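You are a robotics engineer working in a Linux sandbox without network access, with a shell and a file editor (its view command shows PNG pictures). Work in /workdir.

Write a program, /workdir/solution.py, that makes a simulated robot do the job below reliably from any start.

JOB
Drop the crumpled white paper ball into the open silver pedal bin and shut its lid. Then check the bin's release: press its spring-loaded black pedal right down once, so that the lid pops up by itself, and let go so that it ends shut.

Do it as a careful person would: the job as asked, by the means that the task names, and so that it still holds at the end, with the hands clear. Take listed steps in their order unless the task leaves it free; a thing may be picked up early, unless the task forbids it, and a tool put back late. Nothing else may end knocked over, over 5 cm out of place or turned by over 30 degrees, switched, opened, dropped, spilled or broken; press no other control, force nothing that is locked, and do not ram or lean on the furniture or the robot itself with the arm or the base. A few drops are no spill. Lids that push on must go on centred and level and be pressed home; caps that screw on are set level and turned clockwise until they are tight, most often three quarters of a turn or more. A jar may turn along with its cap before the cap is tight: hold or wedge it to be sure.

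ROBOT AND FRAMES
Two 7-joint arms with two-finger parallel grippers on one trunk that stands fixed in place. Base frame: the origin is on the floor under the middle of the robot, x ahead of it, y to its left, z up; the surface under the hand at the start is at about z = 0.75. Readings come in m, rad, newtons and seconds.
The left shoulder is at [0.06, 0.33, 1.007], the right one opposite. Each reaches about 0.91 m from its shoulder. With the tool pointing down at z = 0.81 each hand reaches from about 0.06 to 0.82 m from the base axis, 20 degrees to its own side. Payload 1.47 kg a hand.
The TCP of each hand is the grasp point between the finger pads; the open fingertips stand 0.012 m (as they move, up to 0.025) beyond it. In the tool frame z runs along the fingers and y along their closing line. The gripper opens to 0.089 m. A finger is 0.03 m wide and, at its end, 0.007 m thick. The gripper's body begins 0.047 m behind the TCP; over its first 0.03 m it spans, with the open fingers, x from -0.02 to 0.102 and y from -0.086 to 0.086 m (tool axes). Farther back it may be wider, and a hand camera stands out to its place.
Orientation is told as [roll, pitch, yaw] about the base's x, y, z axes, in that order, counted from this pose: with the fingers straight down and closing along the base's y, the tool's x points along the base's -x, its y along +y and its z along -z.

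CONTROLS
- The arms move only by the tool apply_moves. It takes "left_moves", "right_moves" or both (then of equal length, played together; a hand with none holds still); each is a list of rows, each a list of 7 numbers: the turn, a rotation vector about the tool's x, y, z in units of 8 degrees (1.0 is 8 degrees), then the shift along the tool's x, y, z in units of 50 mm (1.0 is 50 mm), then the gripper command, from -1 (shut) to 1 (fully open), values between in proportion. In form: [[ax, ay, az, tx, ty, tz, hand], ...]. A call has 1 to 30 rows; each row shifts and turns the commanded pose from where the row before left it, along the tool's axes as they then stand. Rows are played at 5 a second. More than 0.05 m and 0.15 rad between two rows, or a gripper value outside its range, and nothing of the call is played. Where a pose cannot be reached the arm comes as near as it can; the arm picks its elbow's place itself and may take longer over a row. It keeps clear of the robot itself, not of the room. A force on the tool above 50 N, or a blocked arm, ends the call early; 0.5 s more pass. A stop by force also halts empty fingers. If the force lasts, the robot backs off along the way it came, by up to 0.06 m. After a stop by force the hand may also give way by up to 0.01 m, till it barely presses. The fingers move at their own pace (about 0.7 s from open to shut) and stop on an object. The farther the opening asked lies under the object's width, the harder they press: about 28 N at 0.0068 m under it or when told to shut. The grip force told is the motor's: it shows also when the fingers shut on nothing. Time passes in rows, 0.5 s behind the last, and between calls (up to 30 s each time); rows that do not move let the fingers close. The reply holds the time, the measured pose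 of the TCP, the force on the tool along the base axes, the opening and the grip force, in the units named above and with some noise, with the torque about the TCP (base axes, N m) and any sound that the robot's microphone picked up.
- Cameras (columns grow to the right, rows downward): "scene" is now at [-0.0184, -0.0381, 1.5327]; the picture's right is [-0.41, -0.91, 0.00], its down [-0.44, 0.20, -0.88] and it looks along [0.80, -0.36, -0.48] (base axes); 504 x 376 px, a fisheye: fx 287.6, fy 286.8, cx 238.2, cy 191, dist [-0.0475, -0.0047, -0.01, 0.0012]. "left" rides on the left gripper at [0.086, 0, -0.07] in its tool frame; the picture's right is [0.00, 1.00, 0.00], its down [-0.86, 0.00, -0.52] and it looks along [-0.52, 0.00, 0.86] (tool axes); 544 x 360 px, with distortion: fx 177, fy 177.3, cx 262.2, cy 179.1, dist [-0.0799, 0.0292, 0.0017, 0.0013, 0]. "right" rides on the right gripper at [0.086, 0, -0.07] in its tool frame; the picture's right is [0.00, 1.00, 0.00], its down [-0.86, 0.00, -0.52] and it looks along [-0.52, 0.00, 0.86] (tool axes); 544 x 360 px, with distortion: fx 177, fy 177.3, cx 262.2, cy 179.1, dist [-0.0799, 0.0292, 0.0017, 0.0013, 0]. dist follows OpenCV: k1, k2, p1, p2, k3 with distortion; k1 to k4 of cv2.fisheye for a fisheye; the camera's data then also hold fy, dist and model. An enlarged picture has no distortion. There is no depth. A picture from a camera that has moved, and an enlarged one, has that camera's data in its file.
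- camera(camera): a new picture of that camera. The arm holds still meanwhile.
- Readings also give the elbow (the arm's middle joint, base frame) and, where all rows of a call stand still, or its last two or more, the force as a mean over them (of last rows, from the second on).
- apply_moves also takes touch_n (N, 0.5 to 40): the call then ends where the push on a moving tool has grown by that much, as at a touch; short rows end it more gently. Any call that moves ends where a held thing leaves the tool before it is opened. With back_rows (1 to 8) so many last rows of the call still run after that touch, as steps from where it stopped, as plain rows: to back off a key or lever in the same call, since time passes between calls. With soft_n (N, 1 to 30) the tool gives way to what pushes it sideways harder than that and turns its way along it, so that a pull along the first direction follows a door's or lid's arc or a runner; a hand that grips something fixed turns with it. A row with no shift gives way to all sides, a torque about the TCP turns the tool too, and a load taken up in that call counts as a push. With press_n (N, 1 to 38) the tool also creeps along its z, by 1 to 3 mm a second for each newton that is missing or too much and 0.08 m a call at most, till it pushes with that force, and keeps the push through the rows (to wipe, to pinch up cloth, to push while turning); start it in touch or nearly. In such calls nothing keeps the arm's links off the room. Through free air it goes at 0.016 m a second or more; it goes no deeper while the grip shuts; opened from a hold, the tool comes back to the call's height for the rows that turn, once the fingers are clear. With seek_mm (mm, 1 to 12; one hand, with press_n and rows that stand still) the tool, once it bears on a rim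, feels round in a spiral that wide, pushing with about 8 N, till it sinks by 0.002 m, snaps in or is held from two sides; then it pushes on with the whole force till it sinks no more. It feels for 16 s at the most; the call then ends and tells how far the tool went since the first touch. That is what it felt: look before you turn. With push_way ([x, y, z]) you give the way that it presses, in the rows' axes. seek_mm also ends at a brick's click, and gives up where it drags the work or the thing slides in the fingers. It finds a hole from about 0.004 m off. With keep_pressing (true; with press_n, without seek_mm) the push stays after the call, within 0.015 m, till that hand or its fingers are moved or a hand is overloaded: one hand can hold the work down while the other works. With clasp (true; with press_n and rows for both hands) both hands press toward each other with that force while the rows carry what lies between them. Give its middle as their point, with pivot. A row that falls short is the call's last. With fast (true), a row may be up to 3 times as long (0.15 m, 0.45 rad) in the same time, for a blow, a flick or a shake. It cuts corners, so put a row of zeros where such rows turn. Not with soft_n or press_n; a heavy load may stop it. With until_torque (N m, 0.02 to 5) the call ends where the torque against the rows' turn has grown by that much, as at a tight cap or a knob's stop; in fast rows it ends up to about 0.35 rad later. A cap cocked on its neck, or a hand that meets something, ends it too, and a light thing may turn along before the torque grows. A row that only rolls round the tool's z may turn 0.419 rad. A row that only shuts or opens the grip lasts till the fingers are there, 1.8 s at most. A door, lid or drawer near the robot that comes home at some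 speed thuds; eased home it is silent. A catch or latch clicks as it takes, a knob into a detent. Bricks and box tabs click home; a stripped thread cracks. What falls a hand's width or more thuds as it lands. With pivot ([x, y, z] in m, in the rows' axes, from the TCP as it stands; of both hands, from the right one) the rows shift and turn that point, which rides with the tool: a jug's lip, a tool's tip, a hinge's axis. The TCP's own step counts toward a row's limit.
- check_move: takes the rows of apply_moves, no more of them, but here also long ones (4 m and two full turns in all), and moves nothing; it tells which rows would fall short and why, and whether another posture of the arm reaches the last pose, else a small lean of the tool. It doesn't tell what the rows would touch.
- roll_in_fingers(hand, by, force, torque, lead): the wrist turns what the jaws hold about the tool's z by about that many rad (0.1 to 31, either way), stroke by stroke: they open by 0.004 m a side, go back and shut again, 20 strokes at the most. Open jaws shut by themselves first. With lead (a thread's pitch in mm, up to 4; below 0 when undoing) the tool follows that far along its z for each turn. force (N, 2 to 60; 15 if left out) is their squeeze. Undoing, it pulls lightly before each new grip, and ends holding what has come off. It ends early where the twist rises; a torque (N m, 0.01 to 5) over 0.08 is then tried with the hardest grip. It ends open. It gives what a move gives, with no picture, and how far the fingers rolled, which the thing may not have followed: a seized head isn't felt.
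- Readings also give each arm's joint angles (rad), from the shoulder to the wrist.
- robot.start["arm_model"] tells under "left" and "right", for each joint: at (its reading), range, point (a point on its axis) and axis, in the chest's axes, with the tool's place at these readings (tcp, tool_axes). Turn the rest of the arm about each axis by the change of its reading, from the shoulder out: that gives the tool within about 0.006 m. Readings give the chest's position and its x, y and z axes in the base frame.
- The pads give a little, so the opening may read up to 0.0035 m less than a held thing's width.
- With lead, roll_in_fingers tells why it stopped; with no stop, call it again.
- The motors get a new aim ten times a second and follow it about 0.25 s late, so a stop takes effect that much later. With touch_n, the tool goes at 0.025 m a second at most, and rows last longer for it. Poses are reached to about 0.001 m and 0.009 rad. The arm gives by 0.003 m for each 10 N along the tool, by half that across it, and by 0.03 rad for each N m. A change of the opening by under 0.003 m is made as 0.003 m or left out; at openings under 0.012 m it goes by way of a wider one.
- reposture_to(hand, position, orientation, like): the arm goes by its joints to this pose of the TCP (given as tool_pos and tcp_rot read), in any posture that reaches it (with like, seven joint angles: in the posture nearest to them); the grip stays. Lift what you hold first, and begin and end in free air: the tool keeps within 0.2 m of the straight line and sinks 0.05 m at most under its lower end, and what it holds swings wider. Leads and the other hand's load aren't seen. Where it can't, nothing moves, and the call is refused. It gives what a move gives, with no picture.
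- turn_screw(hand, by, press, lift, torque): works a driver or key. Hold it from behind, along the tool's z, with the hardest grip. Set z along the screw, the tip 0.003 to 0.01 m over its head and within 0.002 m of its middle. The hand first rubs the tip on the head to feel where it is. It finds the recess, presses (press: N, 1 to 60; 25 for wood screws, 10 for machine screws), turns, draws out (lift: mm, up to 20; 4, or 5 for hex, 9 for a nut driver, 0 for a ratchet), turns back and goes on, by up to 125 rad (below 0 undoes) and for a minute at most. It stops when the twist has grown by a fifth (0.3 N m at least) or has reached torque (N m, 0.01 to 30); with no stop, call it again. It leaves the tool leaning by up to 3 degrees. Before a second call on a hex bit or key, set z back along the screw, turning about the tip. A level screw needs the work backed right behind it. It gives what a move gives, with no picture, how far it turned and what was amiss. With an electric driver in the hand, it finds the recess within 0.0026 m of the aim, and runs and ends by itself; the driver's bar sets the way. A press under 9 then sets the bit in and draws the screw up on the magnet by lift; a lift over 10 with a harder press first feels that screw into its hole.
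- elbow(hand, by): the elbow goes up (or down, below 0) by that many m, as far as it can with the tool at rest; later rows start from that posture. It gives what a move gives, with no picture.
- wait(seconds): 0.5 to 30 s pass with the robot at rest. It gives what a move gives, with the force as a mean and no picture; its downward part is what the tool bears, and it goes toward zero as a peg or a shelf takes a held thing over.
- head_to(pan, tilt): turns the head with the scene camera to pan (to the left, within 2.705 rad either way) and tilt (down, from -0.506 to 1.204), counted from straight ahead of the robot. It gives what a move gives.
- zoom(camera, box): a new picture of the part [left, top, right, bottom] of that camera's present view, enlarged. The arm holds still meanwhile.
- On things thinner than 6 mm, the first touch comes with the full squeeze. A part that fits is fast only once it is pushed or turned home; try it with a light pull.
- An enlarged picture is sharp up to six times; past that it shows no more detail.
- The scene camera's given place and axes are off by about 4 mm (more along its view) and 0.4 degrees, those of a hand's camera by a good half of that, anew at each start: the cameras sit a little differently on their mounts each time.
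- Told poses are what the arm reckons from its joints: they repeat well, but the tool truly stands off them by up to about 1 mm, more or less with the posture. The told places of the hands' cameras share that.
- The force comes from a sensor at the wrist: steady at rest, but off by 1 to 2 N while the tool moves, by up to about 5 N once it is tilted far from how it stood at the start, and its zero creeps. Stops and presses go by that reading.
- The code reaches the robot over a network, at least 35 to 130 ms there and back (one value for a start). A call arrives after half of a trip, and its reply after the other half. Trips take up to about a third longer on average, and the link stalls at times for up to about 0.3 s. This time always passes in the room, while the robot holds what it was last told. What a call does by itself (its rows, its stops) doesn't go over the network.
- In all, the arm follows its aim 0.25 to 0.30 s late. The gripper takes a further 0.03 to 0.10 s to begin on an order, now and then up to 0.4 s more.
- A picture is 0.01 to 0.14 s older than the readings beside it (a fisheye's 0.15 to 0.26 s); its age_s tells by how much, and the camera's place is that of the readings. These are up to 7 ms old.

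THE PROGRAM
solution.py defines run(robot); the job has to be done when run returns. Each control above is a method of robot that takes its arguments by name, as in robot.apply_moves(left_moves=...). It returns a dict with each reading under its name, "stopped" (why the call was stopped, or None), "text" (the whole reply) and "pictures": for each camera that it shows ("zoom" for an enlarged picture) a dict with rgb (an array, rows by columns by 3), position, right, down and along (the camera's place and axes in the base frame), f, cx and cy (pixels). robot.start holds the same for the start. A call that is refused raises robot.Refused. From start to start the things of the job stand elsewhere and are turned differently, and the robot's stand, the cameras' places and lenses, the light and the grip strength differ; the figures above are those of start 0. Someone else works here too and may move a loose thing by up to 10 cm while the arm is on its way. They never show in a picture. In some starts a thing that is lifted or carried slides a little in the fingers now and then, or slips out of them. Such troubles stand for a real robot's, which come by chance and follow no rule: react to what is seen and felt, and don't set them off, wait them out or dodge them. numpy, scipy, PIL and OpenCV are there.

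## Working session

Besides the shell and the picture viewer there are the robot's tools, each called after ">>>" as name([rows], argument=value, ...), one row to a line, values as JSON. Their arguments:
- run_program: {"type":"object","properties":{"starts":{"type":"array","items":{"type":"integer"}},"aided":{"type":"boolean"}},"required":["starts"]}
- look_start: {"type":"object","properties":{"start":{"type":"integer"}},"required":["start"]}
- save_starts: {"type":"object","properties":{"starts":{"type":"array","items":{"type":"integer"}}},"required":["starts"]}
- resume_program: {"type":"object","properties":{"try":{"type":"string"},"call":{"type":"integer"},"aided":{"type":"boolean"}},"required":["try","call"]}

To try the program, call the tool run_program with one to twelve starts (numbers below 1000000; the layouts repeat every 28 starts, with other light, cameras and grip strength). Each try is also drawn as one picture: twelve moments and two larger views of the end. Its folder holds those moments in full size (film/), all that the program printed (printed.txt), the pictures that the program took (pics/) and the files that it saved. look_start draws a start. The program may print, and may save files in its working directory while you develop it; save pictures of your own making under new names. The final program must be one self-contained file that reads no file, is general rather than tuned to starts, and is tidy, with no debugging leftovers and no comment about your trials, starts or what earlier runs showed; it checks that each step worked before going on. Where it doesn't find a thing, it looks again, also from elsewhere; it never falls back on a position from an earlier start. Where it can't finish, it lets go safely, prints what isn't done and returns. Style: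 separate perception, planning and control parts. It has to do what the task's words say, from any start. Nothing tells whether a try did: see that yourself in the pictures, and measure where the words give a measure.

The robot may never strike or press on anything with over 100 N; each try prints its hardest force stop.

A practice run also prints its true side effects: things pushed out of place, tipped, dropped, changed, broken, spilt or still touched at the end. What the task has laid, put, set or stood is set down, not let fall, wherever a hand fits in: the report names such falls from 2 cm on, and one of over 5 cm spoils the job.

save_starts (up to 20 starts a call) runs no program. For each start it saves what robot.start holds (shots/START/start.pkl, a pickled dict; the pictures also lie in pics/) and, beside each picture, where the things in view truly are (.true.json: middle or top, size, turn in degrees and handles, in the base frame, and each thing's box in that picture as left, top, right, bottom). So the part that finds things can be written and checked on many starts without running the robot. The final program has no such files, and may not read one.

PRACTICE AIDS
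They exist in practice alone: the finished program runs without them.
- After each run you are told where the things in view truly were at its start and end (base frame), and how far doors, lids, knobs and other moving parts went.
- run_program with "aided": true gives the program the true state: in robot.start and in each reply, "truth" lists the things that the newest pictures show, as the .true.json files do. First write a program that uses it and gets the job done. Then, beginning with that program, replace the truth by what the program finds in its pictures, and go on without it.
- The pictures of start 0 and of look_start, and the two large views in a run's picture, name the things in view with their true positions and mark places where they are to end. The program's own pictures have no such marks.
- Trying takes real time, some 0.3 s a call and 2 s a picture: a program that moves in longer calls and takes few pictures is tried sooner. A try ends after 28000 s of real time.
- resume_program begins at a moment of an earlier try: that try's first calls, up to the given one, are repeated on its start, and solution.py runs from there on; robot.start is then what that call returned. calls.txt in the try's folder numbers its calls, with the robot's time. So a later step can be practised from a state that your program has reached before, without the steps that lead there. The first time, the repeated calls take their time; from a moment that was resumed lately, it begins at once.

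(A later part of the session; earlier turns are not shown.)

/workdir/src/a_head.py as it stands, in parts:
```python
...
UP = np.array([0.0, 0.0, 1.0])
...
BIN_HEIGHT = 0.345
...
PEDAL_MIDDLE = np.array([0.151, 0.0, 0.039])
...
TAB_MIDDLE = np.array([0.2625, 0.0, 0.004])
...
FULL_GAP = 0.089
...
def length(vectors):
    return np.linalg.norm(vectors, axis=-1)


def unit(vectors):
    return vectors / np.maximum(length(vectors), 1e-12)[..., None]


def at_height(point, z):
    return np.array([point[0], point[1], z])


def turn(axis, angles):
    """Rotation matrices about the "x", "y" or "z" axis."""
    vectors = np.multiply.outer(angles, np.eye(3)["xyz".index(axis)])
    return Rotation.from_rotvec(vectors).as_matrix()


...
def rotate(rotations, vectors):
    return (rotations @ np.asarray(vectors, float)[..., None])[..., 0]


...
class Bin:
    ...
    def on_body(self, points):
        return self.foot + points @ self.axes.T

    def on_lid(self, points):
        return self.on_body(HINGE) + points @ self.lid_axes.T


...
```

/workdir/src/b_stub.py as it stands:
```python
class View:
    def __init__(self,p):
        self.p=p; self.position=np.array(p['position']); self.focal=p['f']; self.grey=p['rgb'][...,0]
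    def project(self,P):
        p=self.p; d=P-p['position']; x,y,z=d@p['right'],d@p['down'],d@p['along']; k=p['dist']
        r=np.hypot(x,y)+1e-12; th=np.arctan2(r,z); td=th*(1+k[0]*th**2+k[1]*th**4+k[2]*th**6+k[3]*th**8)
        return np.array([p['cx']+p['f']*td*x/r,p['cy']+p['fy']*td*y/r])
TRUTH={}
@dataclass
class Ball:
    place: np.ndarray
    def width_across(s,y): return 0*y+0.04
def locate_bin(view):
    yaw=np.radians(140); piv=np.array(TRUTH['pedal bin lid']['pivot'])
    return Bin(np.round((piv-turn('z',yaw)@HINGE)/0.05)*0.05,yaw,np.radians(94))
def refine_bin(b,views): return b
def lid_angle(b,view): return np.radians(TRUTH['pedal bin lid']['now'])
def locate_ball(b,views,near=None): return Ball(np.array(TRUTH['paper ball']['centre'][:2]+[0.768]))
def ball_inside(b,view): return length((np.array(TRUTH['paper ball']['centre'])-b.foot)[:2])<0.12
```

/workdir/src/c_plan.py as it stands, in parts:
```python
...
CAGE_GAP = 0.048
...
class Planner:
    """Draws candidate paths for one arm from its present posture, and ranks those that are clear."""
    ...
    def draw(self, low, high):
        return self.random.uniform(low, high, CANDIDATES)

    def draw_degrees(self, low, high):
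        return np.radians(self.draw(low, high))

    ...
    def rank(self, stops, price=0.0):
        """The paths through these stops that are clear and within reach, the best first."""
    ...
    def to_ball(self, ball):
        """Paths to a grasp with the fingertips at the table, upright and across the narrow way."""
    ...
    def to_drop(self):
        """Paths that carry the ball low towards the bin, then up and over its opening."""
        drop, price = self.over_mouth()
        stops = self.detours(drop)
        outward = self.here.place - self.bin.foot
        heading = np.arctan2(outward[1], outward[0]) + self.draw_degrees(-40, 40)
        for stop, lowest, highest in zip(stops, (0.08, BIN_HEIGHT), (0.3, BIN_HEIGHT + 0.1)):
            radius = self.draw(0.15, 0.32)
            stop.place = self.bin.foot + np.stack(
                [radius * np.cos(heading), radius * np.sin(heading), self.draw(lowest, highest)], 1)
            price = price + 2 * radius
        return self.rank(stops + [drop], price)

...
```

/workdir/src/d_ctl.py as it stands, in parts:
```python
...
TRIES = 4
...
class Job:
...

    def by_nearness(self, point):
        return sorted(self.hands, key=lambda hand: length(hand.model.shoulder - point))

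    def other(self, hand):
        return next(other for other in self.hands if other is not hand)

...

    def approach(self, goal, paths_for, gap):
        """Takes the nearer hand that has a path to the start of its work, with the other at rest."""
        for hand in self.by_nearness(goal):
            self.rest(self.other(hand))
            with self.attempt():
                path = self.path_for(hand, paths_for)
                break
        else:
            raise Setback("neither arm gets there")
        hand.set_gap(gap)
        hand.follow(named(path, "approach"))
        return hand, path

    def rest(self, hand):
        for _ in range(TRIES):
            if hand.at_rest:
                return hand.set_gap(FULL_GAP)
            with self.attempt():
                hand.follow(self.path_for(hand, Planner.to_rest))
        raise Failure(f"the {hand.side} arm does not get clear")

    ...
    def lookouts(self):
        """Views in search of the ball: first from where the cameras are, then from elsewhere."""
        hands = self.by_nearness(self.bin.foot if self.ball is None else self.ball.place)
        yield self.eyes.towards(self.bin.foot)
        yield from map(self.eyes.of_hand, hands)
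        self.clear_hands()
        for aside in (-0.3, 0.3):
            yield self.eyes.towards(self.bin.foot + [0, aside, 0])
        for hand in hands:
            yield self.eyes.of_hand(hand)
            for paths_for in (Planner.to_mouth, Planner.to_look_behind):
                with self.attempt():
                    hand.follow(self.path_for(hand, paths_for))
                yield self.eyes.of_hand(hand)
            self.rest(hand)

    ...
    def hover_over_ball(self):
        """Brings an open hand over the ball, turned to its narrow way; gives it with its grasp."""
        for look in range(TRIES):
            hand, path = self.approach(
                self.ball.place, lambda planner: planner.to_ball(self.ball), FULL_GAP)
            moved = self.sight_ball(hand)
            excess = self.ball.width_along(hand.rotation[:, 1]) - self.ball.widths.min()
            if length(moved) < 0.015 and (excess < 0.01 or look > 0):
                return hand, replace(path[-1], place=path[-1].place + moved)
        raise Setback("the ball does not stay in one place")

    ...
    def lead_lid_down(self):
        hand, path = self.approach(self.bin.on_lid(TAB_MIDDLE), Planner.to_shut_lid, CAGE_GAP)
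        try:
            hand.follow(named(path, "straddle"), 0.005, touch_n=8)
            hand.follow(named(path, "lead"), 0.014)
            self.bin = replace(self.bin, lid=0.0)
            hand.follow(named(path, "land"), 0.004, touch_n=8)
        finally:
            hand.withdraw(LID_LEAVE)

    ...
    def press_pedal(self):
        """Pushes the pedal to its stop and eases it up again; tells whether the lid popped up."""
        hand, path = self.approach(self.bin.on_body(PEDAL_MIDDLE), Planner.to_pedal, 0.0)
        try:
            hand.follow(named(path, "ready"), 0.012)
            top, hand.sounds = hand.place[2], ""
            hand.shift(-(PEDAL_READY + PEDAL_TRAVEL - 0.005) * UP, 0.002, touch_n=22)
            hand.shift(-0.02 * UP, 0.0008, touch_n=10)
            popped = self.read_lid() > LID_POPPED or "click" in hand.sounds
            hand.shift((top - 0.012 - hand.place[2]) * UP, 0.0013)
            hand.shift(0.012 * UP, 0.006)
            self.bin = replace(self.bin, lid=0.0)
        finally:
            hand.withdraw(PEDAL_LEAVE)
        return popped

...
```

```bash
cd /workdir && python3 - <<'E'
p='/workdir/src/d_ctl.py'; s=open(p).read()
s=s.replace('''        hand, path = self.approach(self.bin.on_lid(TAB_MIDDLE), Planner.to_shut_lid, CAGE_GAP)
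''','''        beside = min(self.bin.on_body(np.array([[0, 0.4, 0], [0, -0.4, 0]])), key=length)
        hand, path = self.approach(beside, Planner.to_shut_lid, CAGE_GAP)
''')
open(p,'w').write(s)
E
export OMP_NUM_THREADS=1 OPENBLAS_NUM_THREADS=1; (python3 fake.py 'range(0,28)' 1 0.1 > v/f0.txt & python3 fake.py 'range(0,28)' 2 -1 > v/f1.txt; wait); cat v/f0.txt v/f1.txt | sed 's/.:rest=[0-9]\{3,4\} //g; s/shut_//g' | cut -c1-170
```

```text
0 1 [0.6 0.1] [ 0.3  -0.13] ok strain 0.14 r:ball=428 lean0 r:drop=184 r:lid=131 l:pedal=156 
1 1 [ 0.55 -0.06] [ 0.33 -0.21] ok strain 0.09 r:ball=375 lean0 r:drop=268 r:lid=202 l:pedal=200 
2 1 [0.6  0.01] [ 0.49 -0.39] ok strain 0.40 r:ball=474 leannan r:drop=129 r:lid=186 l:pedal=262 
3 1 [ 0.55 -0.06] [ 0.33 -0.09] ok strain 0.30 r:ball=295 lean0 r:drop=247 r:lid=177 l:pedal=233 
4 1 [ 0.55 -0.05] [ 0.59 -0.21] ok strain 0.37 r:ball=15 lean22 r:ball=18 lean18 r:drop=36 r:lid=341 l:pedal=231 
5 1 [0.6 0.1] [ 0.75 -0.11] ok strain 0.27 r:ball=53 lean4 r:drop=0 r:drop=0 r:drop=0 r:drop=0 r:drop=1 r:lid=40 l:pedal=172 
6 1 [0.65 0.15] [ 0.76 -0.09] ok strain 0.34 r:ball=54 lean7 r:drop=4 r:lid=14 l:pedal=168 
7 1 [ 0.6  -0.11] [ 0.35 -0.32] ok strain 0.13 r:ball=184 lean0 r:drop=210 r:lid=167 r:pedal=109 
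8 1 [ 0.66 -0.05] [ 0.78 -0.21] ok strain 0.51 r:ball=4 lean26 r:drop=6 r:lid=117 l:pedal=285 
9 1 [ 0.5  -0.05] [ 0.48 -0.49] ok strain 0.25 r:ball=472 lean0 r:drop=52 r:lid=217 l:pedal=193 
10 1 [0.6 0.1] [ 0.57 -0.33] ok strain 0.20 r:ball=478 lean0 r:drop=68 r:lid=21 l:pedal=164 
11 1 [0.6 0.1] [ 0.33 -0.2 ] ok strain 0.09 r:ball=451 lean0 r:drop=203 r:lid=146 l:pedal=185 
12 1 [0.59 0.1 ] [ 0.68 -0.24] ok strain 0.32 r:ball=426 lean0 r:drop=17 r:lid=8 l:pedal=159 
13 1 [0.61 0.  ] [ 0.44 -0.02] ok strain 0.39 r:ball=16 lean18 r:drop=300 r:lid=174 l:pedal=283 
14 1 [ 0.65 -0.15] [ 0.3  -0.22] ok strain 0.13 r:ball=66 lean6 r:ball=65 lean11 r:drop=254 r:lid=86 r:pedal=182 
15 1 [0.6  0.09] [ 0.56 -0.15] ok strain 0.29 r:ball=387 lean0 r:ball=315 lean0 r:drop=96 r:lid=83 l:pedal=180 
16 1 [0.55 0.  ] [ 0.38 -0.25] ok strain 0.26 r:ball=349 lean0 r:drop=169 r:lid=170 l:pedal=185 
17 1 [0.6 0.2] [ 0.46 -0.12] ok strain 0.26 r:ball=477 lean0 r:drop=81 r:lid=109 l:pedal=100 
18 1 [ 0.5 -0.1] [ 0.48 -0.38] ok strain 0.44 r:ball=352 lean0 r:drop=87 r:lid=168 r:pedal=69 
19 1 [0.55 0.06] [ 0.34 -0.14] ok strain 0.22 r:ball=375 lean0 r:drop=256 r:lid=234 l:pedal=149 
20 1 [0.65 0.05] [ 0.61 -0.12] ok strain 0.28 r:ball=41 lean14 r:drop=85 r:lid=71 l:pedal=238 
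21 1 [0.55 0.15] [ 0.66 -0.26] ok strain 0.12 r:ball=427 lean0 r:drop=14 r:lid=136 l:pedal=91 
22 1 [0.54 0.15] [ 0.53 -0.09] ok strain 0.20 r:ball=333 lean0 r:drop=97 r:lid=143 l:pedal=96 
23 1 [0.55 0.05] [ 0.41 -0.18] ok strain 0.22 r:ball=387 lean0 r:drop=212 r:lid=228 l:pedal=141 
24 1 [0.6 0.1] [ 0.62 -0.17] ok strain 0.32 r:ball=383 lean0 r:drop=45 r:lid=82 l:pedal=177 
25 1 [0.59 0.09] [ 0.39 -0.12] ok strain 0.31 r:ball=446 lean0 r:drop=224 r:lid=147 l:pedal=151 
26 1 [0.65 0.15] [ 0.65 -0.1 ] ok strain 0.29 r:ball=374 lean0 r:drop=30 r:lid=2 l:pedal=168 
27 1 [ 0.54 -0.06] [ 0.4  -0.26] ok strain 0.13 r:ball=311 lean0 r:drop=159 r:lid=242 l:pedal=209 
0 2 [0.6 0.1] [0.41 0.06] ok strain 0.27 l:ball=39 lean4 l:drop=315 r:lid=287 l:pedal=190 
1 2 [ 0.56 -0.05] [ 0.38 -0.14] ok strain 0.35 r:ball=78 lean0 r:drop=247 r:lid=164 l:pedal=242 
2 2 [ 0.61 -0.  ] [ 0.59 -0.17] ok strain 0.42 r:ball=19 lean11 r:ball=25 lean18 r:drop=108 r:lid=225 l:pedal=251 
3 2 [ 0.55 -0.05] [ 0.37 -0.04] ok strain 0.38 r:ball=7 lean8 r:drop=294 r:lid=198 l:pedal=198 
4 2 [ 0.55 -0.05] [ 0.46 -0.17] ok strain 0.28 r:ball=3 lean32 r:drop=167 r:lid=275 l:pedal=212 
5 2 [0.6  0.11] [ 0.53 -0.06] ok strain 0.21 r:ball=33 lean13 r:drop=116 r:lid=134 l:pedal=148 
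6 2 [0.65 0.15] [ 0.6  -0.06] ok strain 0.38 r:ball=187 lean0 r:drop=66 r:lid=16 l:pedal=188 
7 2 [ 0.6  -0.11] [ 0.43 -0.22] ok strain 0.27 r:ball=76 lean0 r:drop=211 r:lid=106 r:pedal=171 
8 2 [ 0.65 -0.06] [ 0.73 -0.26] ok strain 0.50 r:ball=46 lean16 r:drop=30 r:lid=179 l:pedal=283 
9 2 [ 0.5  -0.05] [ 0.36 -0.14] ok strain 0.12 r:ball=1 lean17 r:drop=133 r:lid=174 l:pedal=186 
10 2 [0.6 0.1] [ 0.63 -0.05] ok strain 0.31 r:ball=9 lean18 r:ball=8 lean16 r:drop=19 r:lid=122 l:pedal=180 
11 2 [0.6 0.1] [ 0.55 -0.07] ok strain 0.31 r:ball=26 lean11 r:ball=26 lean12 r:drop=101 r:lid=147 l:pedal=183 
12 2 [0.6  0.09] [ 0.71 -0.02] FAIL the ball did not get into the bin strain 0.13 r:ball=1 lean23 r:drop=0 r:drop=0 r:drop=0 r:drop=0 r:drop=0 r:drop=0 r:drop=0 r:drop=0 
13 2 [ 0.6 -0. ] [ 0.43 -0.04] ok strain 0.17 r:ball=27 lean7 r:ball=20 lean18 r:drop=259 r:lid=150 l:pedal=242 
14 2 [ 0.66 -0.15] [ 0.59 -0.32] ok strain 0.36 r:ball=24 lean9 r:drop=199 r:lid=163 r:pedal=204 
15 2 [0.6 0.1] [ 0.76 -0.01] FAIL the ball did not get into the bin strain 0.24 r:ball=1 lean31 r:ball=0 r:ball=1 lean28 r:drop=0 r:drop=0 r:drop=0 r:drop=0 r:drop=0 r:dr
16 2 [0.55 0.01] [ 0.43 -0.15] ok strain 0.23 r:ball=63 lean10 r:drop=190 r:lid=206 l:pedal=213 
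17 2 [0.6 0.2] [0.61 0.02] ok strain 0.29 l:ball=2 lean38 l:drop=118 r:lid=136 l:pedal=86 
18 2 [ 0.5 -0.1] [ 0.54 -0.26] ok strain 0.42 r:ball=6 lean22 r:drop=31 r:lid=219 r:pedal=76 
19 2 [0.54 0.05] [ 0.51 -0.12] ok strain 0.18 r:ball=20 lean10 r:drop=121 r:lid=234 l:pedal=142 
20 2 [0.65 0.05] [ 0.76 -0.09] ok strain 0.31 r:ball=1 lean19 r:drop=3 r:lid=145 l:pedal=249 
21 2 [0.55 0.15] [0.64 0.  ] ok strain 0.16 l:ball=0 l:ball=0 l:ball=0 r:ball=11 lean14 l:ball=0 l:ball=0 l:ball=0 r:ball=6 lean13 r:drop=4 r:lid=176 l:pedal=86 
22 2 [0.55 0.15] [0.71 0.02] FAIL the ball did not get into the bin strain 0.25 l:ball=0 l:ball=0 l:ball=0 r:ball=16 lean22 l:ball=0 l:ball=0 l:ball=0 r:ball=9 lean13 r:d
23 2 [0.55 0.05] [ 0.4  -0.09] ok strain 0.18 r:ball=75 lean0 r:ball=37 lean0 r:drop=194 r:lid=149 l:pedal=139 
24 2 [0.6 0.1] [0.42 0.01] ok strain 0.24 l:ball=122 lean0 l:ball=88 lean0 l:ball=35 lean0 l:ball=21 lean0 l:drop=219 r:lid=287 l:pedal=217 SHORT
25 2 [0.61 0.1 ] [ 0.44 -0.01] ok strain 0.09 r:ball=44 lean4 r:drop=181 r:lid=27 l:pedal=176 
26 2 [0.65 0.16] [ 0.7  -0.03] ok strain 0.39 r:ball=14 lean10 r:ball=25 lean17 r:drop=16 r:lid=61 l:pedal=174 
27 2 [ 0.56 -0.05] [ 0.43 -0.21] ok strain 0.24 r:ball=111 lean0 r:drop=166 r:lid=144 l:pedal=208 /workdir/fake.py:42: RuntimeWarning: invalid value encountered in arccos
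  if r and name=='ball': counts.append(f'lean{np.degrees(np.arccos(-r[0][-1].rotation[2,2])):.0f}')
```

```bash
cd /workdir && python3 - <<'E'
p='/workdir/src/c_plan.py'; s=open(p).read()
a=s.index('        outward = self.here.place - self.bin.foot'); b=s.index('        return self.rank(stops + [drop], price)')
s=s[:a]+'''        here, home = (unit(at_height(point - self.bin.foot, 0))
                      for point in (self.here.place, self.model.shoulder))
        for stop, lowest, highest in zip(stops, (0.08, BIN_HEIGHT), (0.3, BIN_HEIGHT + 0.1)):
            here = unit(here + self.draw(0, 1)[:, None] * (home - here))
            radius = self.draw(0.15, 0.32)
            outward = rotate(turn("z", self.draw_degrees(-30, 30)), here)
            stop.place = (self.bin.foot + radius[:, None] * outward
                          + self.draw(lowest, highest)[:, None] * UP)
            price = price + 2 * radius
'''+s[b:]
open(p,'w').write(s)
p='/workdir/src/d_ctl.py'; s=open(p).read()
s=s.replace('''    def approach(self, goal, paths_for, gap):
        """Takes the nearer hand that has a path to the start of its work, with the other at rest."""
        for hand in self.by_nearness(goal):
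''','''    def approach(self, favourite, paths_for, gap):
        """Takes a hand, or else the other, to the start of its work, with the idle one at rest."""
        for hand in favourite, self.other(favourite):
''')
s=s.replace('''    def by_nearness(self, point):
        return sorted(self.hands, key=lambda hand: length(hand.model.shoulder - point))
''','''    def nearest(self, point):
        return min(self.hands, key=lambda hand: length(hand.model.shoulder - point))
''')
s=s.replace('''        hands = self.by_nearness(self.bin.foot if self.ball is None else self.ball.place)
''','''        first = self.nearest(self.bin.foot if self.ball is None else self.ball.place)
        hands = first, self.other(first)
''')
s=s.replace('''        for look in range(TRIES):
            hand, path = self.approach(
                self.ball.place, lambda planner: planner.to_ball(self.ball), FULL_GAP)
''','''        hand = self.nearest(self.ball.place)
        for look in range(TRIES):
            hand, path = self.approach(hand, lambda planner: planner.to_ball(self.ball), FULL_GAP)
''')
s=s.replace('self.approach(beside, ','self.approach(self.nearest(beside), ')
s=s.replace('''        hand, path = self.approach(self.bin.on_body(PEDAL_MIDDLE), Planner.to_pedal, 0.0)
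''','''        hand, path = self.approach(self.nearest(self.bin.on_body(PEDAL_MIDDLE)), Planner.to_pedal, 0.0)
''')
open(p,'w').write(s)
E
sed -i 's/np.arccos(-r\[0\]\[-1\].rotation\[2,2\])/np.arccos(min(1,-r[0][-1].rotation[2,2]))/' fake.py
export OMP_NUM_THREADS=1 OPENBLAS_NUM_THREADS=1; (python3 fake.py '[5,6,8,12,21,26,10,15,22]' 1 0.1 > v/f0.txt & python3 fake.py '[12,15,20,21,22,26,10,18]' 2 -1 > v/f1.txt; wait); cat v/f0.txt v/f1.txt | sed 's/.:rest=[0-9]\{3,4\} //g; s/shut_//g' | cut -c1-170
```

```text
5 1 [0.6 0.1] [ 0.75 -0.11] ok strain 0.28 r:ball=53 lean4 r:drop=82 r:lid=61 l:pedal=170 
6 1 [0.65 0.15] [ 0.76 -0.09] ok strain 0.24 r:ball=54 lean7 r:drop=49 r:lid=21 l:pedal=167 
8 1 [ 0.66 -0.05] [ 0.78 -0.21] ok strain 0.49 r:ball=4 lean26 r:drop=97 r:lid=101 r:rest=0 r:rest=1 l:pedal=263 
12 1 [0.59 0.1 ] [ 0.68 -0.24] ok strain 0.25 r:ball=426 lean0 r:drop=104 r:lid=6 l:pedal=165 
21 1 [0.55 0.15] [ 0.66 -0.26] ok strain 0.10 r:ball=427 lean0 r:drop=156 r:lid=123 l:pedal=71 
26 1 [0.65 0.15] [ 0.65 -0.1 ] ok strain 0.38 r:ball=374 lean0 r:drop=89 r:lid=25 l:pedal=178 
10 1 [0.6 0.1] [ 0.57 -0.33] ok strain 0.20 r:ball=478 lean0 r:drop=148 r:lid=12 l:pedal=172 
15 1 [0.6  0.09] [ 0.56 -0.15] ok strain 0.30 r:ball=387 lean0 r:ball=315 lean0 r:drop=189 r:lid=78 l:pedal=174 
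22 1 [0.54 0.15] [ 0.53 -0.09] ok strain 0.15 r:ball=333 lean0 r:drop=191 r:lid=93 l:pedal=75 
12 2 [0.6  0.09] [ 0.71 -0.02] ok strain 0.13 r:ball=1 lean23 r:drop=68 r:lid=175 l:pedal=170 
15 2 [0.6 0.1] [ 0.76 -0.01] ok strain 0.24 r:ball=1 lean31 r:ball=0 r:ball=1 lean28 r:drop=87 r:lid=98 l:pedal=162 
20 2 [0.65 0.05] [ 0.76 -0.09] ok strain 0.31 r:ball=1 lean19 r:drop=92 r:lid=130 l:pedal=217 
21 2 [0.55 0.15] [0.64 0.  ] ok strain 0.14 l:ball=0 l:ball=0 l:ball=0 r:ball=11 lean14 r:ball=13 lean14 r:drop=65 r:lid=216 l:pedal=92 
22 2 [0.55 0.15] [0.71 0.02] ok strain 0.14 l:ball=0 l:ball=0 l:ball=0 r:ball=16 lean22 r:ball=3 lean15 r:drop=49 r:lid=107 l:pedal=87 
26 2 [0.65 0.16] [ 0.7  -0.03] ok strain 0.38 r:ball=14 lean10 r:ball=25 lean17 r:drop=71 r:lid=48 l:pedal=164 
10 2 [0.6 0.1] [ 0.63 -0.05] ok strain 0.35 r:ball=9 lean18 r:ball=8 lean16 r:drop=110 r:lid=178 l:pedal=154 
18 2 [ 0.5 -0.1] [ 0.54 -0.26] ok strain 0.46 r:ball=6 lean22 r:drop=150 r:lid=241 r:pedal=70 
```

```bash
cd /workdir && cat build.sh && wc -l src/*.py && cat src/a_head.py src/b_see.py
```

```text
#!/bin/sh
cd /workdir/src
case $1 in
 stub) cat a_head.py b_stub.py c_plan.py d_ctl.py z_dev.py;;
 dev) cat a_head.py b_see.py c_plan.py d_ctl.py z_dev.py $2;;
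 final) cat a_head.py b_see.py c_plan.py d_ctl.py;;
esac > ../solution.py
python3 -m py_compile ../solution.py
  137 src/a_head.py
  214 src/b_see.py
   19 src/b_stub.py
  313 src/c_plan.py
  406 src/d_ctl.py
   34 src/x_sweep.py
   38 src/z_dev.py
 1161 total
"""Drop the paper ball into the pedal bin, ease the lid shut, and try the pedal once.

Perception fits the outline of the bin to the pictures and finds the ball as a white blob.
Planning draws many candidate paths and rates them with a model of the arms and the bin.
Control plays the best path and checks every step by sight or by feel before it goes on.
Lengths are in metres and angles in radians, in the base frame unless said otherwise.
"""
from contextlib import contextmanager
from dataclasses import dataclass, replace

import cv2
import numpy as np
from scipy import ndimage, optimize
from scipy.spatial.transform import Rotation

UP = np.array([0.0, 0.0, 1.0])
SIDES = ("left", "right")
TABLE_Z = 0.75

# The bin, in its own frame: from the middle of its foot, x towards the pedal, z up.
BIN_RADIUS = 0.125
MOUTH_RADIUS = 0.116
BIN_HEIGHT = 0.345
BIN_FLOOR = 0.03
HINGE = np.array([-0.125, 0.0, 0.349])
PEDAL_MIDDLE = np.array([0.151, 0.0, 0.039])
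PEDAL_HALF = np.array([0.025, 0.045, 0.005])
PEDAL_TRAVEL = 0.031
LEVER_MIDDLE = np.array([0.095, 0.0, 0.03])
LEVER_HALF = np.array([0.045, 0.019, 0.005])

# The lid, in its own frame: from the hinge, x towards the tab, z out of its top.
LID_MIDDLE = 0.126
LID_RADIUS = 0.127
LID_DOME = 0.028
TAB_MIDDLE = np.array([0.2625, 0.0, 0.004])
TAB_HALF = np.array([0.0135, 0.038, 0.003])

# The ball: the height of its middle, and its height over its width.
BALL_HEIGHT = 0.018
BALL_FLATNESS = 0.7

# The gripper, in the tool frame.
FULL_GAP = 0.089
FINGER_HALF_WIDTH = 0.015
CAMERA_PLACE = np.array([0.086, 0.0, -0.07])
CAMERA_LOOK = np.array([-0.52, 0.0, 0.854])
TOOL_DOWN = np.diag([-1.0, 1.0, -1.0])


class Failure(Exception):
    """A step of the job cannot be done."""


class Setback(Failure):
    """An attempt at a step went wrong, and another one may work."""


# ---------------------------------------------------------------------------- geometry

def length(vectors):
    return np.linalg.norm(vectors, axis=-1)


def unit(vectors):
    return vectors / np.maximum(length(vectors), 1e-12)[..., None]


def at_height(point, z):
    return np.array([point[0], point[1], z])


def turn(axis, angles):
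    """Rotation matrices about the "x", "y" or "z" axis."""
    vectors = np.multiply.outer(angles, np.eye(3)["xyz".index(axis)])
    return Rotation.from_rotvec(vectors).as_matrix()


def turn_between(start, end):
    """Rotation vectors from one orientation to another, in the axes of the first."""
    return Rotation.from_matrix(np.swapaxes(start, -1, -2) @ end).as_rotvec()


def rotate(rotations, vectors):
    return (rotations @ np.asarray(vectors, float)[..., None])[..., 0]


def fingertip_reach(gap):
    """How far the fingertips stand beyond the TCP at an opening."""
    return 0.025 - 0.013 * (gap / FULL_GAP) ** 2


@dataclass(frozen=True)
class Bin:
    """Where the bin stands, which way its pedal points and how far its lid is open."""
    foot: np.ndarray
    yaw: float
    lid: float

    @property
    def axes(self):
        return turn("z", self.yaw)

    @property
    def mouth(self):
        return self.foot + BIN_HEIGHT * UP

    @property
    def lid_axes(self):
        return self.axes @ turn("y", -self.lid)

    def on_body(self, points):
        return self.foot + points @ self.axes.T

    def on_lid(self, points):
        return self.on_body(HINGE) + points @ self.lid_axes.T


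def distance_outside(excess):
    """Signed distance to a solid, from how far a point lies beyond each of its bounds."""
    return length(np.maximum(excess, 0)) + np.minimum(excess.max(-1), 0)


def distances_to_bin(bin_, points):
    """Distances from points to the bin's body, its lid and its pedal."""
    body = (points - bin_.foot) @ bin_.axes
    lid = (points - bin_.on_body(HINGE)) @ bin_.lid_axes
    radial = np.hypot(lid[..., 0] - LID_MIDDLE, lid[..., 1])
    dome = LID_DOME * np.sqrt(np.maximum(1 - (radial / LID_RADIUS) ** 2, 0.1))
    can = np.stack([length(body[..., :2]) - BIN_RADIUS, body[..., 2] - BIN_HEIGHT], -1)
    disc = np.stack([radial - LID_RADIUS, np.maximum(-lid[..., 2], lid[..., 2] - dome)], -1)
    tab = np.abs(lid - TAB_MIDDLE) - TAB_HALF
    return {"body": distance_outside(can),
            "lid": np.minimum(distance_outside(disc), distance_outside(tab)),
            "pedal": distance_outside(np.abs(body - PEDAL_MIDDLE) - PEDAL_HALF)}


# -------------------------------------------------------------------------- perception

CLEAR_OF_GRIPPER = 0.85
MAP_STEP = 0.002
LEAST_MOUTH_MATCH = 0.38


class View:
    """A picture with its camera: tells where points of the room lie in it and how they look."""

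    def __init__(self, picture, from_hand=False):
        rgb = picture["rgb"].astype(np.float32)
        if from_hand:
            rgb = rgb[:int(CLEAR_OF_GRIPPER * len(rgb))]
        self.shade = np.log(cv2.GaussianBlur(rgb.mean(2), (0, 0), 0.8) + 8)
        self.whiteness = np.log(rgb.min(2) + 8)
        self.size = np.array(self.shade.shape[::-1])
        self.position = np.array(picture["position"])
        self.axes = np.array([picture["right"], picture["down"], picture["along"]])
        self.focal = np.array([picture["f"], picture.get("fy", picture["f"])])
        self.centre = np.array([picture["cx"], picture["cy"]])
        self.model, self.lens = picture.get("model"), picture.get("dist")

    def project(self, points):
        x, y, z = np.moveaxis((points - self.position) @ self.axes.T, -1, 0)
        depth = np.maximum(z, 1e-3)
        u, v = x / depth, y / depth
        square = u * u + v * v + 1e-12
        if self.model == "fisheye":
            angle = np.arctan(np.sqrt(square))
            scale = angle * np.polyval([*self.lens[3::-1], 1], angle ** 2) / np.sqrt(square)
            u, v = scale * u, scale * v
        elif self.lens is not None:
            k1, k2, p1, p2, k3 = self.lens
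            scale = np.polyval([k3, k2, k1, 1], square) + 2 * (p1 * v + p2 * u)
            u, v = scale * u + p2 * square, scale * v + p1 * square
        pixels = self.centre + self.focal * np.stack([u, v], -1)
        return np.where((z > 1e-3)[..., None], pixels, -1.0)

    def sample(self, image, points):
        """The values of an image of this view at points of the room; NaN where none is shown."""
        pixels = np.moveaxis(self.project(points), -1, 0)[::-1]
        return ndimage.map_coordinates(image, pixels, order=1, cval=np.nan)

    def contrast(self, points, normals, width):
        """How much brighter it is outside an edge than inside, from -1 to 1."""
        step = np.nan_to_num(self.sample(self.shade, points + width * normals)
                             - self.sample(self.shade, points - width * normals))
        return step / (np.abs(step) + 0.5)


def grid(middle, reach, step):
    """Points of a level square, in rows and columns."""
    offsets = np.arange(-reach, reach + step / 2, step)
    x, y = np.meshgrid(offsets, offsets)
    return middle + np.stack([x, y, 0 * x], -1)


def circle_edge(middle, radius):
    """Points of a level circle, with their outward normals."""
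    normals = turn("z", np.linspace(0, 2 * np.pi, 48, endpoint=False))[:, :, 0]
    return middle + radius * normals, normals


def plate_edge(middle, half):
    """Points along the front and the sides of a level plate, with their outward normals."""
    along = np.linspace(-0.75, 0.75, 6)[:, None]
    x, y, _ = np.eye(3)
    points = np.concatenate([x + along * y, y + along * x, -y + along * x])
    return middle + points * half, np.repeat([x, y, -y], len(along), axis=0)


MOUTH_EDGE = circle_edge(BIN_HEIGHT * UP, MOUTH_RADIUS)
PEDAL_EDGE = plate_edge(PEDAL_MIDDLE + PEDAL_HALF * UP, PEDAL_HALF)
LID_EDGE = circle_edge(np.array([LID_MIDDLE, 0, 0]), LID_RADIUS)
TAB_EDGE = plate_edge(TAB_MIDDLE, TAB_HALF)


def mouth_match(view, feet, width):
    """How well the dark opening shows over each of these places of the bin's foot."""
    points, normals = MOUTH_EDGE
    return view.contrast(feet[..., None, :] + points, normals, width).mean(-1)


def lid_match(view, bin_, width):
    disc_, tab = (np.abs(view.contrast(bin_.on_lid(points), normals @ bin_.lid_axes.T, width)).mean()
                  for points, normals in (LID_EDGE, TAB_EDGE))
    return disc_ + 0.3 * tab


def bin_match(view, bin_, width):
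    points, normals = PEDAL_EDGE
    pedal = np.abs(view.contrast(bin_.on_body(points), normals @ bin_.axes.T, width)).mean()
    return mouth_match(view, bin_.foot, width) + lid_match(view, bin_, width) + 0.5 * pedal


def climb(match, guess, steps):
    """The values near a guess that give the best match, going from broad edges to fine ones."""
    values = np.array(guess, float)
    for scale in (1.0, 0.5, 0.25):
        simplex = values + scale * np.vstack([0 * values, np.diag(steps)])
        values = optimize.minimize(
            lambda trial: -match(trial, 0.008 * scale), values, method="Nelder-Mead",
            options={"initial_simplex": simplex, "xatol": 2e-4, "fatol": 1e-3}).x
    return values


def fit_mouth(view, near, reach):
    """The place of the bin's foot by its opening, or None if a view shows none round a place."""
    step = max(reach / 60, 0.003)
    feet = grid(at_height(near, TABLE_Z), reach, step).reshape(-1, 3)
    foot = feet[mouth_match(view, feet, max(step, 0.005)).argmax()]
    foot = climb(lambda place, width: mouth_match(view, place, width), foot, [0.006] * 3)
    found = mouth_match(view, foot, 0.004) > LEAST_MOUTH_MATCH and abs(foot[2] - TABLE_Z) < 0.04
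    return foot if found else None


def fit_bin(view, near):
    """The open bin as it appears in a view round a place, or None."""
    foot = fit_mouth(view, near, 0.05)
    if foot is None:
        return None
    rough = max((Bin(foot, yaw, lid) for yaw in np.radians(np.arange(0, 360, 4))
                 for lid in np.radians(np.arange(70, 111, 4))),
                key=lambda bin_: bin_match(view, bin_, 0.008))
    values = climb(lambda trial, width: bin_match(view, Bin(trial[:3], *trial[3:]), width),
                   [*foot, rough.yaw, rough.lid], [0.005] * 3 + [0.05] * 2)
    return Bin(values[:3], *values[3:])


def lid_angle(view, bin_):
    """How far the lid is open now, of a bin that was fitted with the same camera."""
    covered = mouth_match(view, bin_.foot, 0.004) < 0.15
    return max(np.radians(np.arange(0, 30) if covered else np.arange(10, 111)),
               key=lambda angle: lid_match(view, replace(bin_, lid=angle), 0.004))


@dataclass
class Ball:
    """Where the ball lies, the points that it covers round that place, and how it stands out."""
    place: np.ndarray
    cover: np.ndarray
    contrast: float

    def width_along(self, directions):
        return np.ptp(directions @ self.cover.T, axis=-1)

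    @property
    def widths(self):
        return self.width_along(turn("z", np.linspace(0, np.pi, 18, endpoint=False))[:, :, 0])


def disc(diameter):
    size = int(diameter / MAP_STEP) | 1
    return cv2.getStructuringElement(cv2.MORPH_ELLIPSE, (size, size))


def bright_patches(white):
    """Patches of a map, about the ball's area, above any level: box, mask and ring round it."""
    border = 8
    for level in np.arange(np.log(30), np.log(250), 0.1):
        mask = cv2.morphologyEx((white > level).astype(np.uint8), cv2.MORPH_OPEN, disc(0.007))
        _, labels, stats, _ = cv2.connectedComponentsWithStats(mask)
        for label, (left, top, width, height, area) in enumerate(stats):
            room = min(left, top, len(white) - max(left + width, top + height))
            if 0.0008 < area * MAP_STEP ** 2 < 0.005 and room >= border:
                box = np.s_[top - border:top + height + border, left - border:left + width + border]
                patch = (labels[box] == label).astype(np.uint8)
                ring = cv2.dilate(patch, disc(0.024)) > cv2.dilate(patch, disc(0.007))
                yield box, patch > 0, ring


def stands_out(white, patch, ring):
    return np.median(white[patch]) - np.percentile(white[ring], 70)


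def behind_bin(view, bin_, point):
    line = view.position + np.linspace(0, 1, 100)[:, None] * (point - view.position)
    return min(gaps.min() for gaps in distances_to_bin(bin_, line).values()) < 0


def balls_on_table(view, bin_, near, reach):
    """What a view shows round a place with the ball's size and whiteness, the clearest first."""
    points = grid(at_height(near, TABLE_Z + BALL_HEIGHT), reach, MAP_STEP)
    white = view.sample(view.whiteness, points)
    balls = []
    for box, patch, ring in bright_patches(white):
        place = points[box][patch].mean(0)
        sight, cover = place - view.position, points[box][patch] - place
        stretch = np.hypot(1, BALL_FLATNESS * length(sight[:2]) / sight[2])
        away = unit(at_height(sight, 0))
        cover -= (1 - 1 / stretch) * np.outer(cover @ away, away)
        ball = Ball(place, cover, stands_out(white[box], patch, ring))
        if (ball.contrast > 0.6 and 0.026 < ball.widths.min() < 0.058
                and 0.042 < ball.widths.max() < 0.075 and not behind_bin(view, bin_, place)):
            balls.append(ball)
    return sorted(balls, key=lambda ball: -ball.contrast)


def ball_inside(view, bin_):
    """Whether a view from over the opening shows the ball on the bin's floor, beside the lever."""
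    if length((view.position - bin_.foot)[:2]) > MOUTH_RADIUS:
        return False
    points = grid(BIN_FLOOR * UP, MOUTH_RADIUS + 0.03, MAP_STEP)
    white = view.sample(view.whiteness, bin_.on_body(points))
    beside_lever = (np.abs(points - LEVER_MIDDLE) > LEVER_HALF)[..., :2].any(-1)
    on_floor = beside_lever & (length(points[..., :2]) < MOUTH_RADIUS)
    for box, patch, ring in bright_patches(white):
        patch, ring = patch & on_floor[box], ring & beside_lever[box]
        if patch.sum() * MAP_STEP ** 2 > 0.0005 and stands_out(white[box], patch, ring) > 0.25:
            return True
    return False
```

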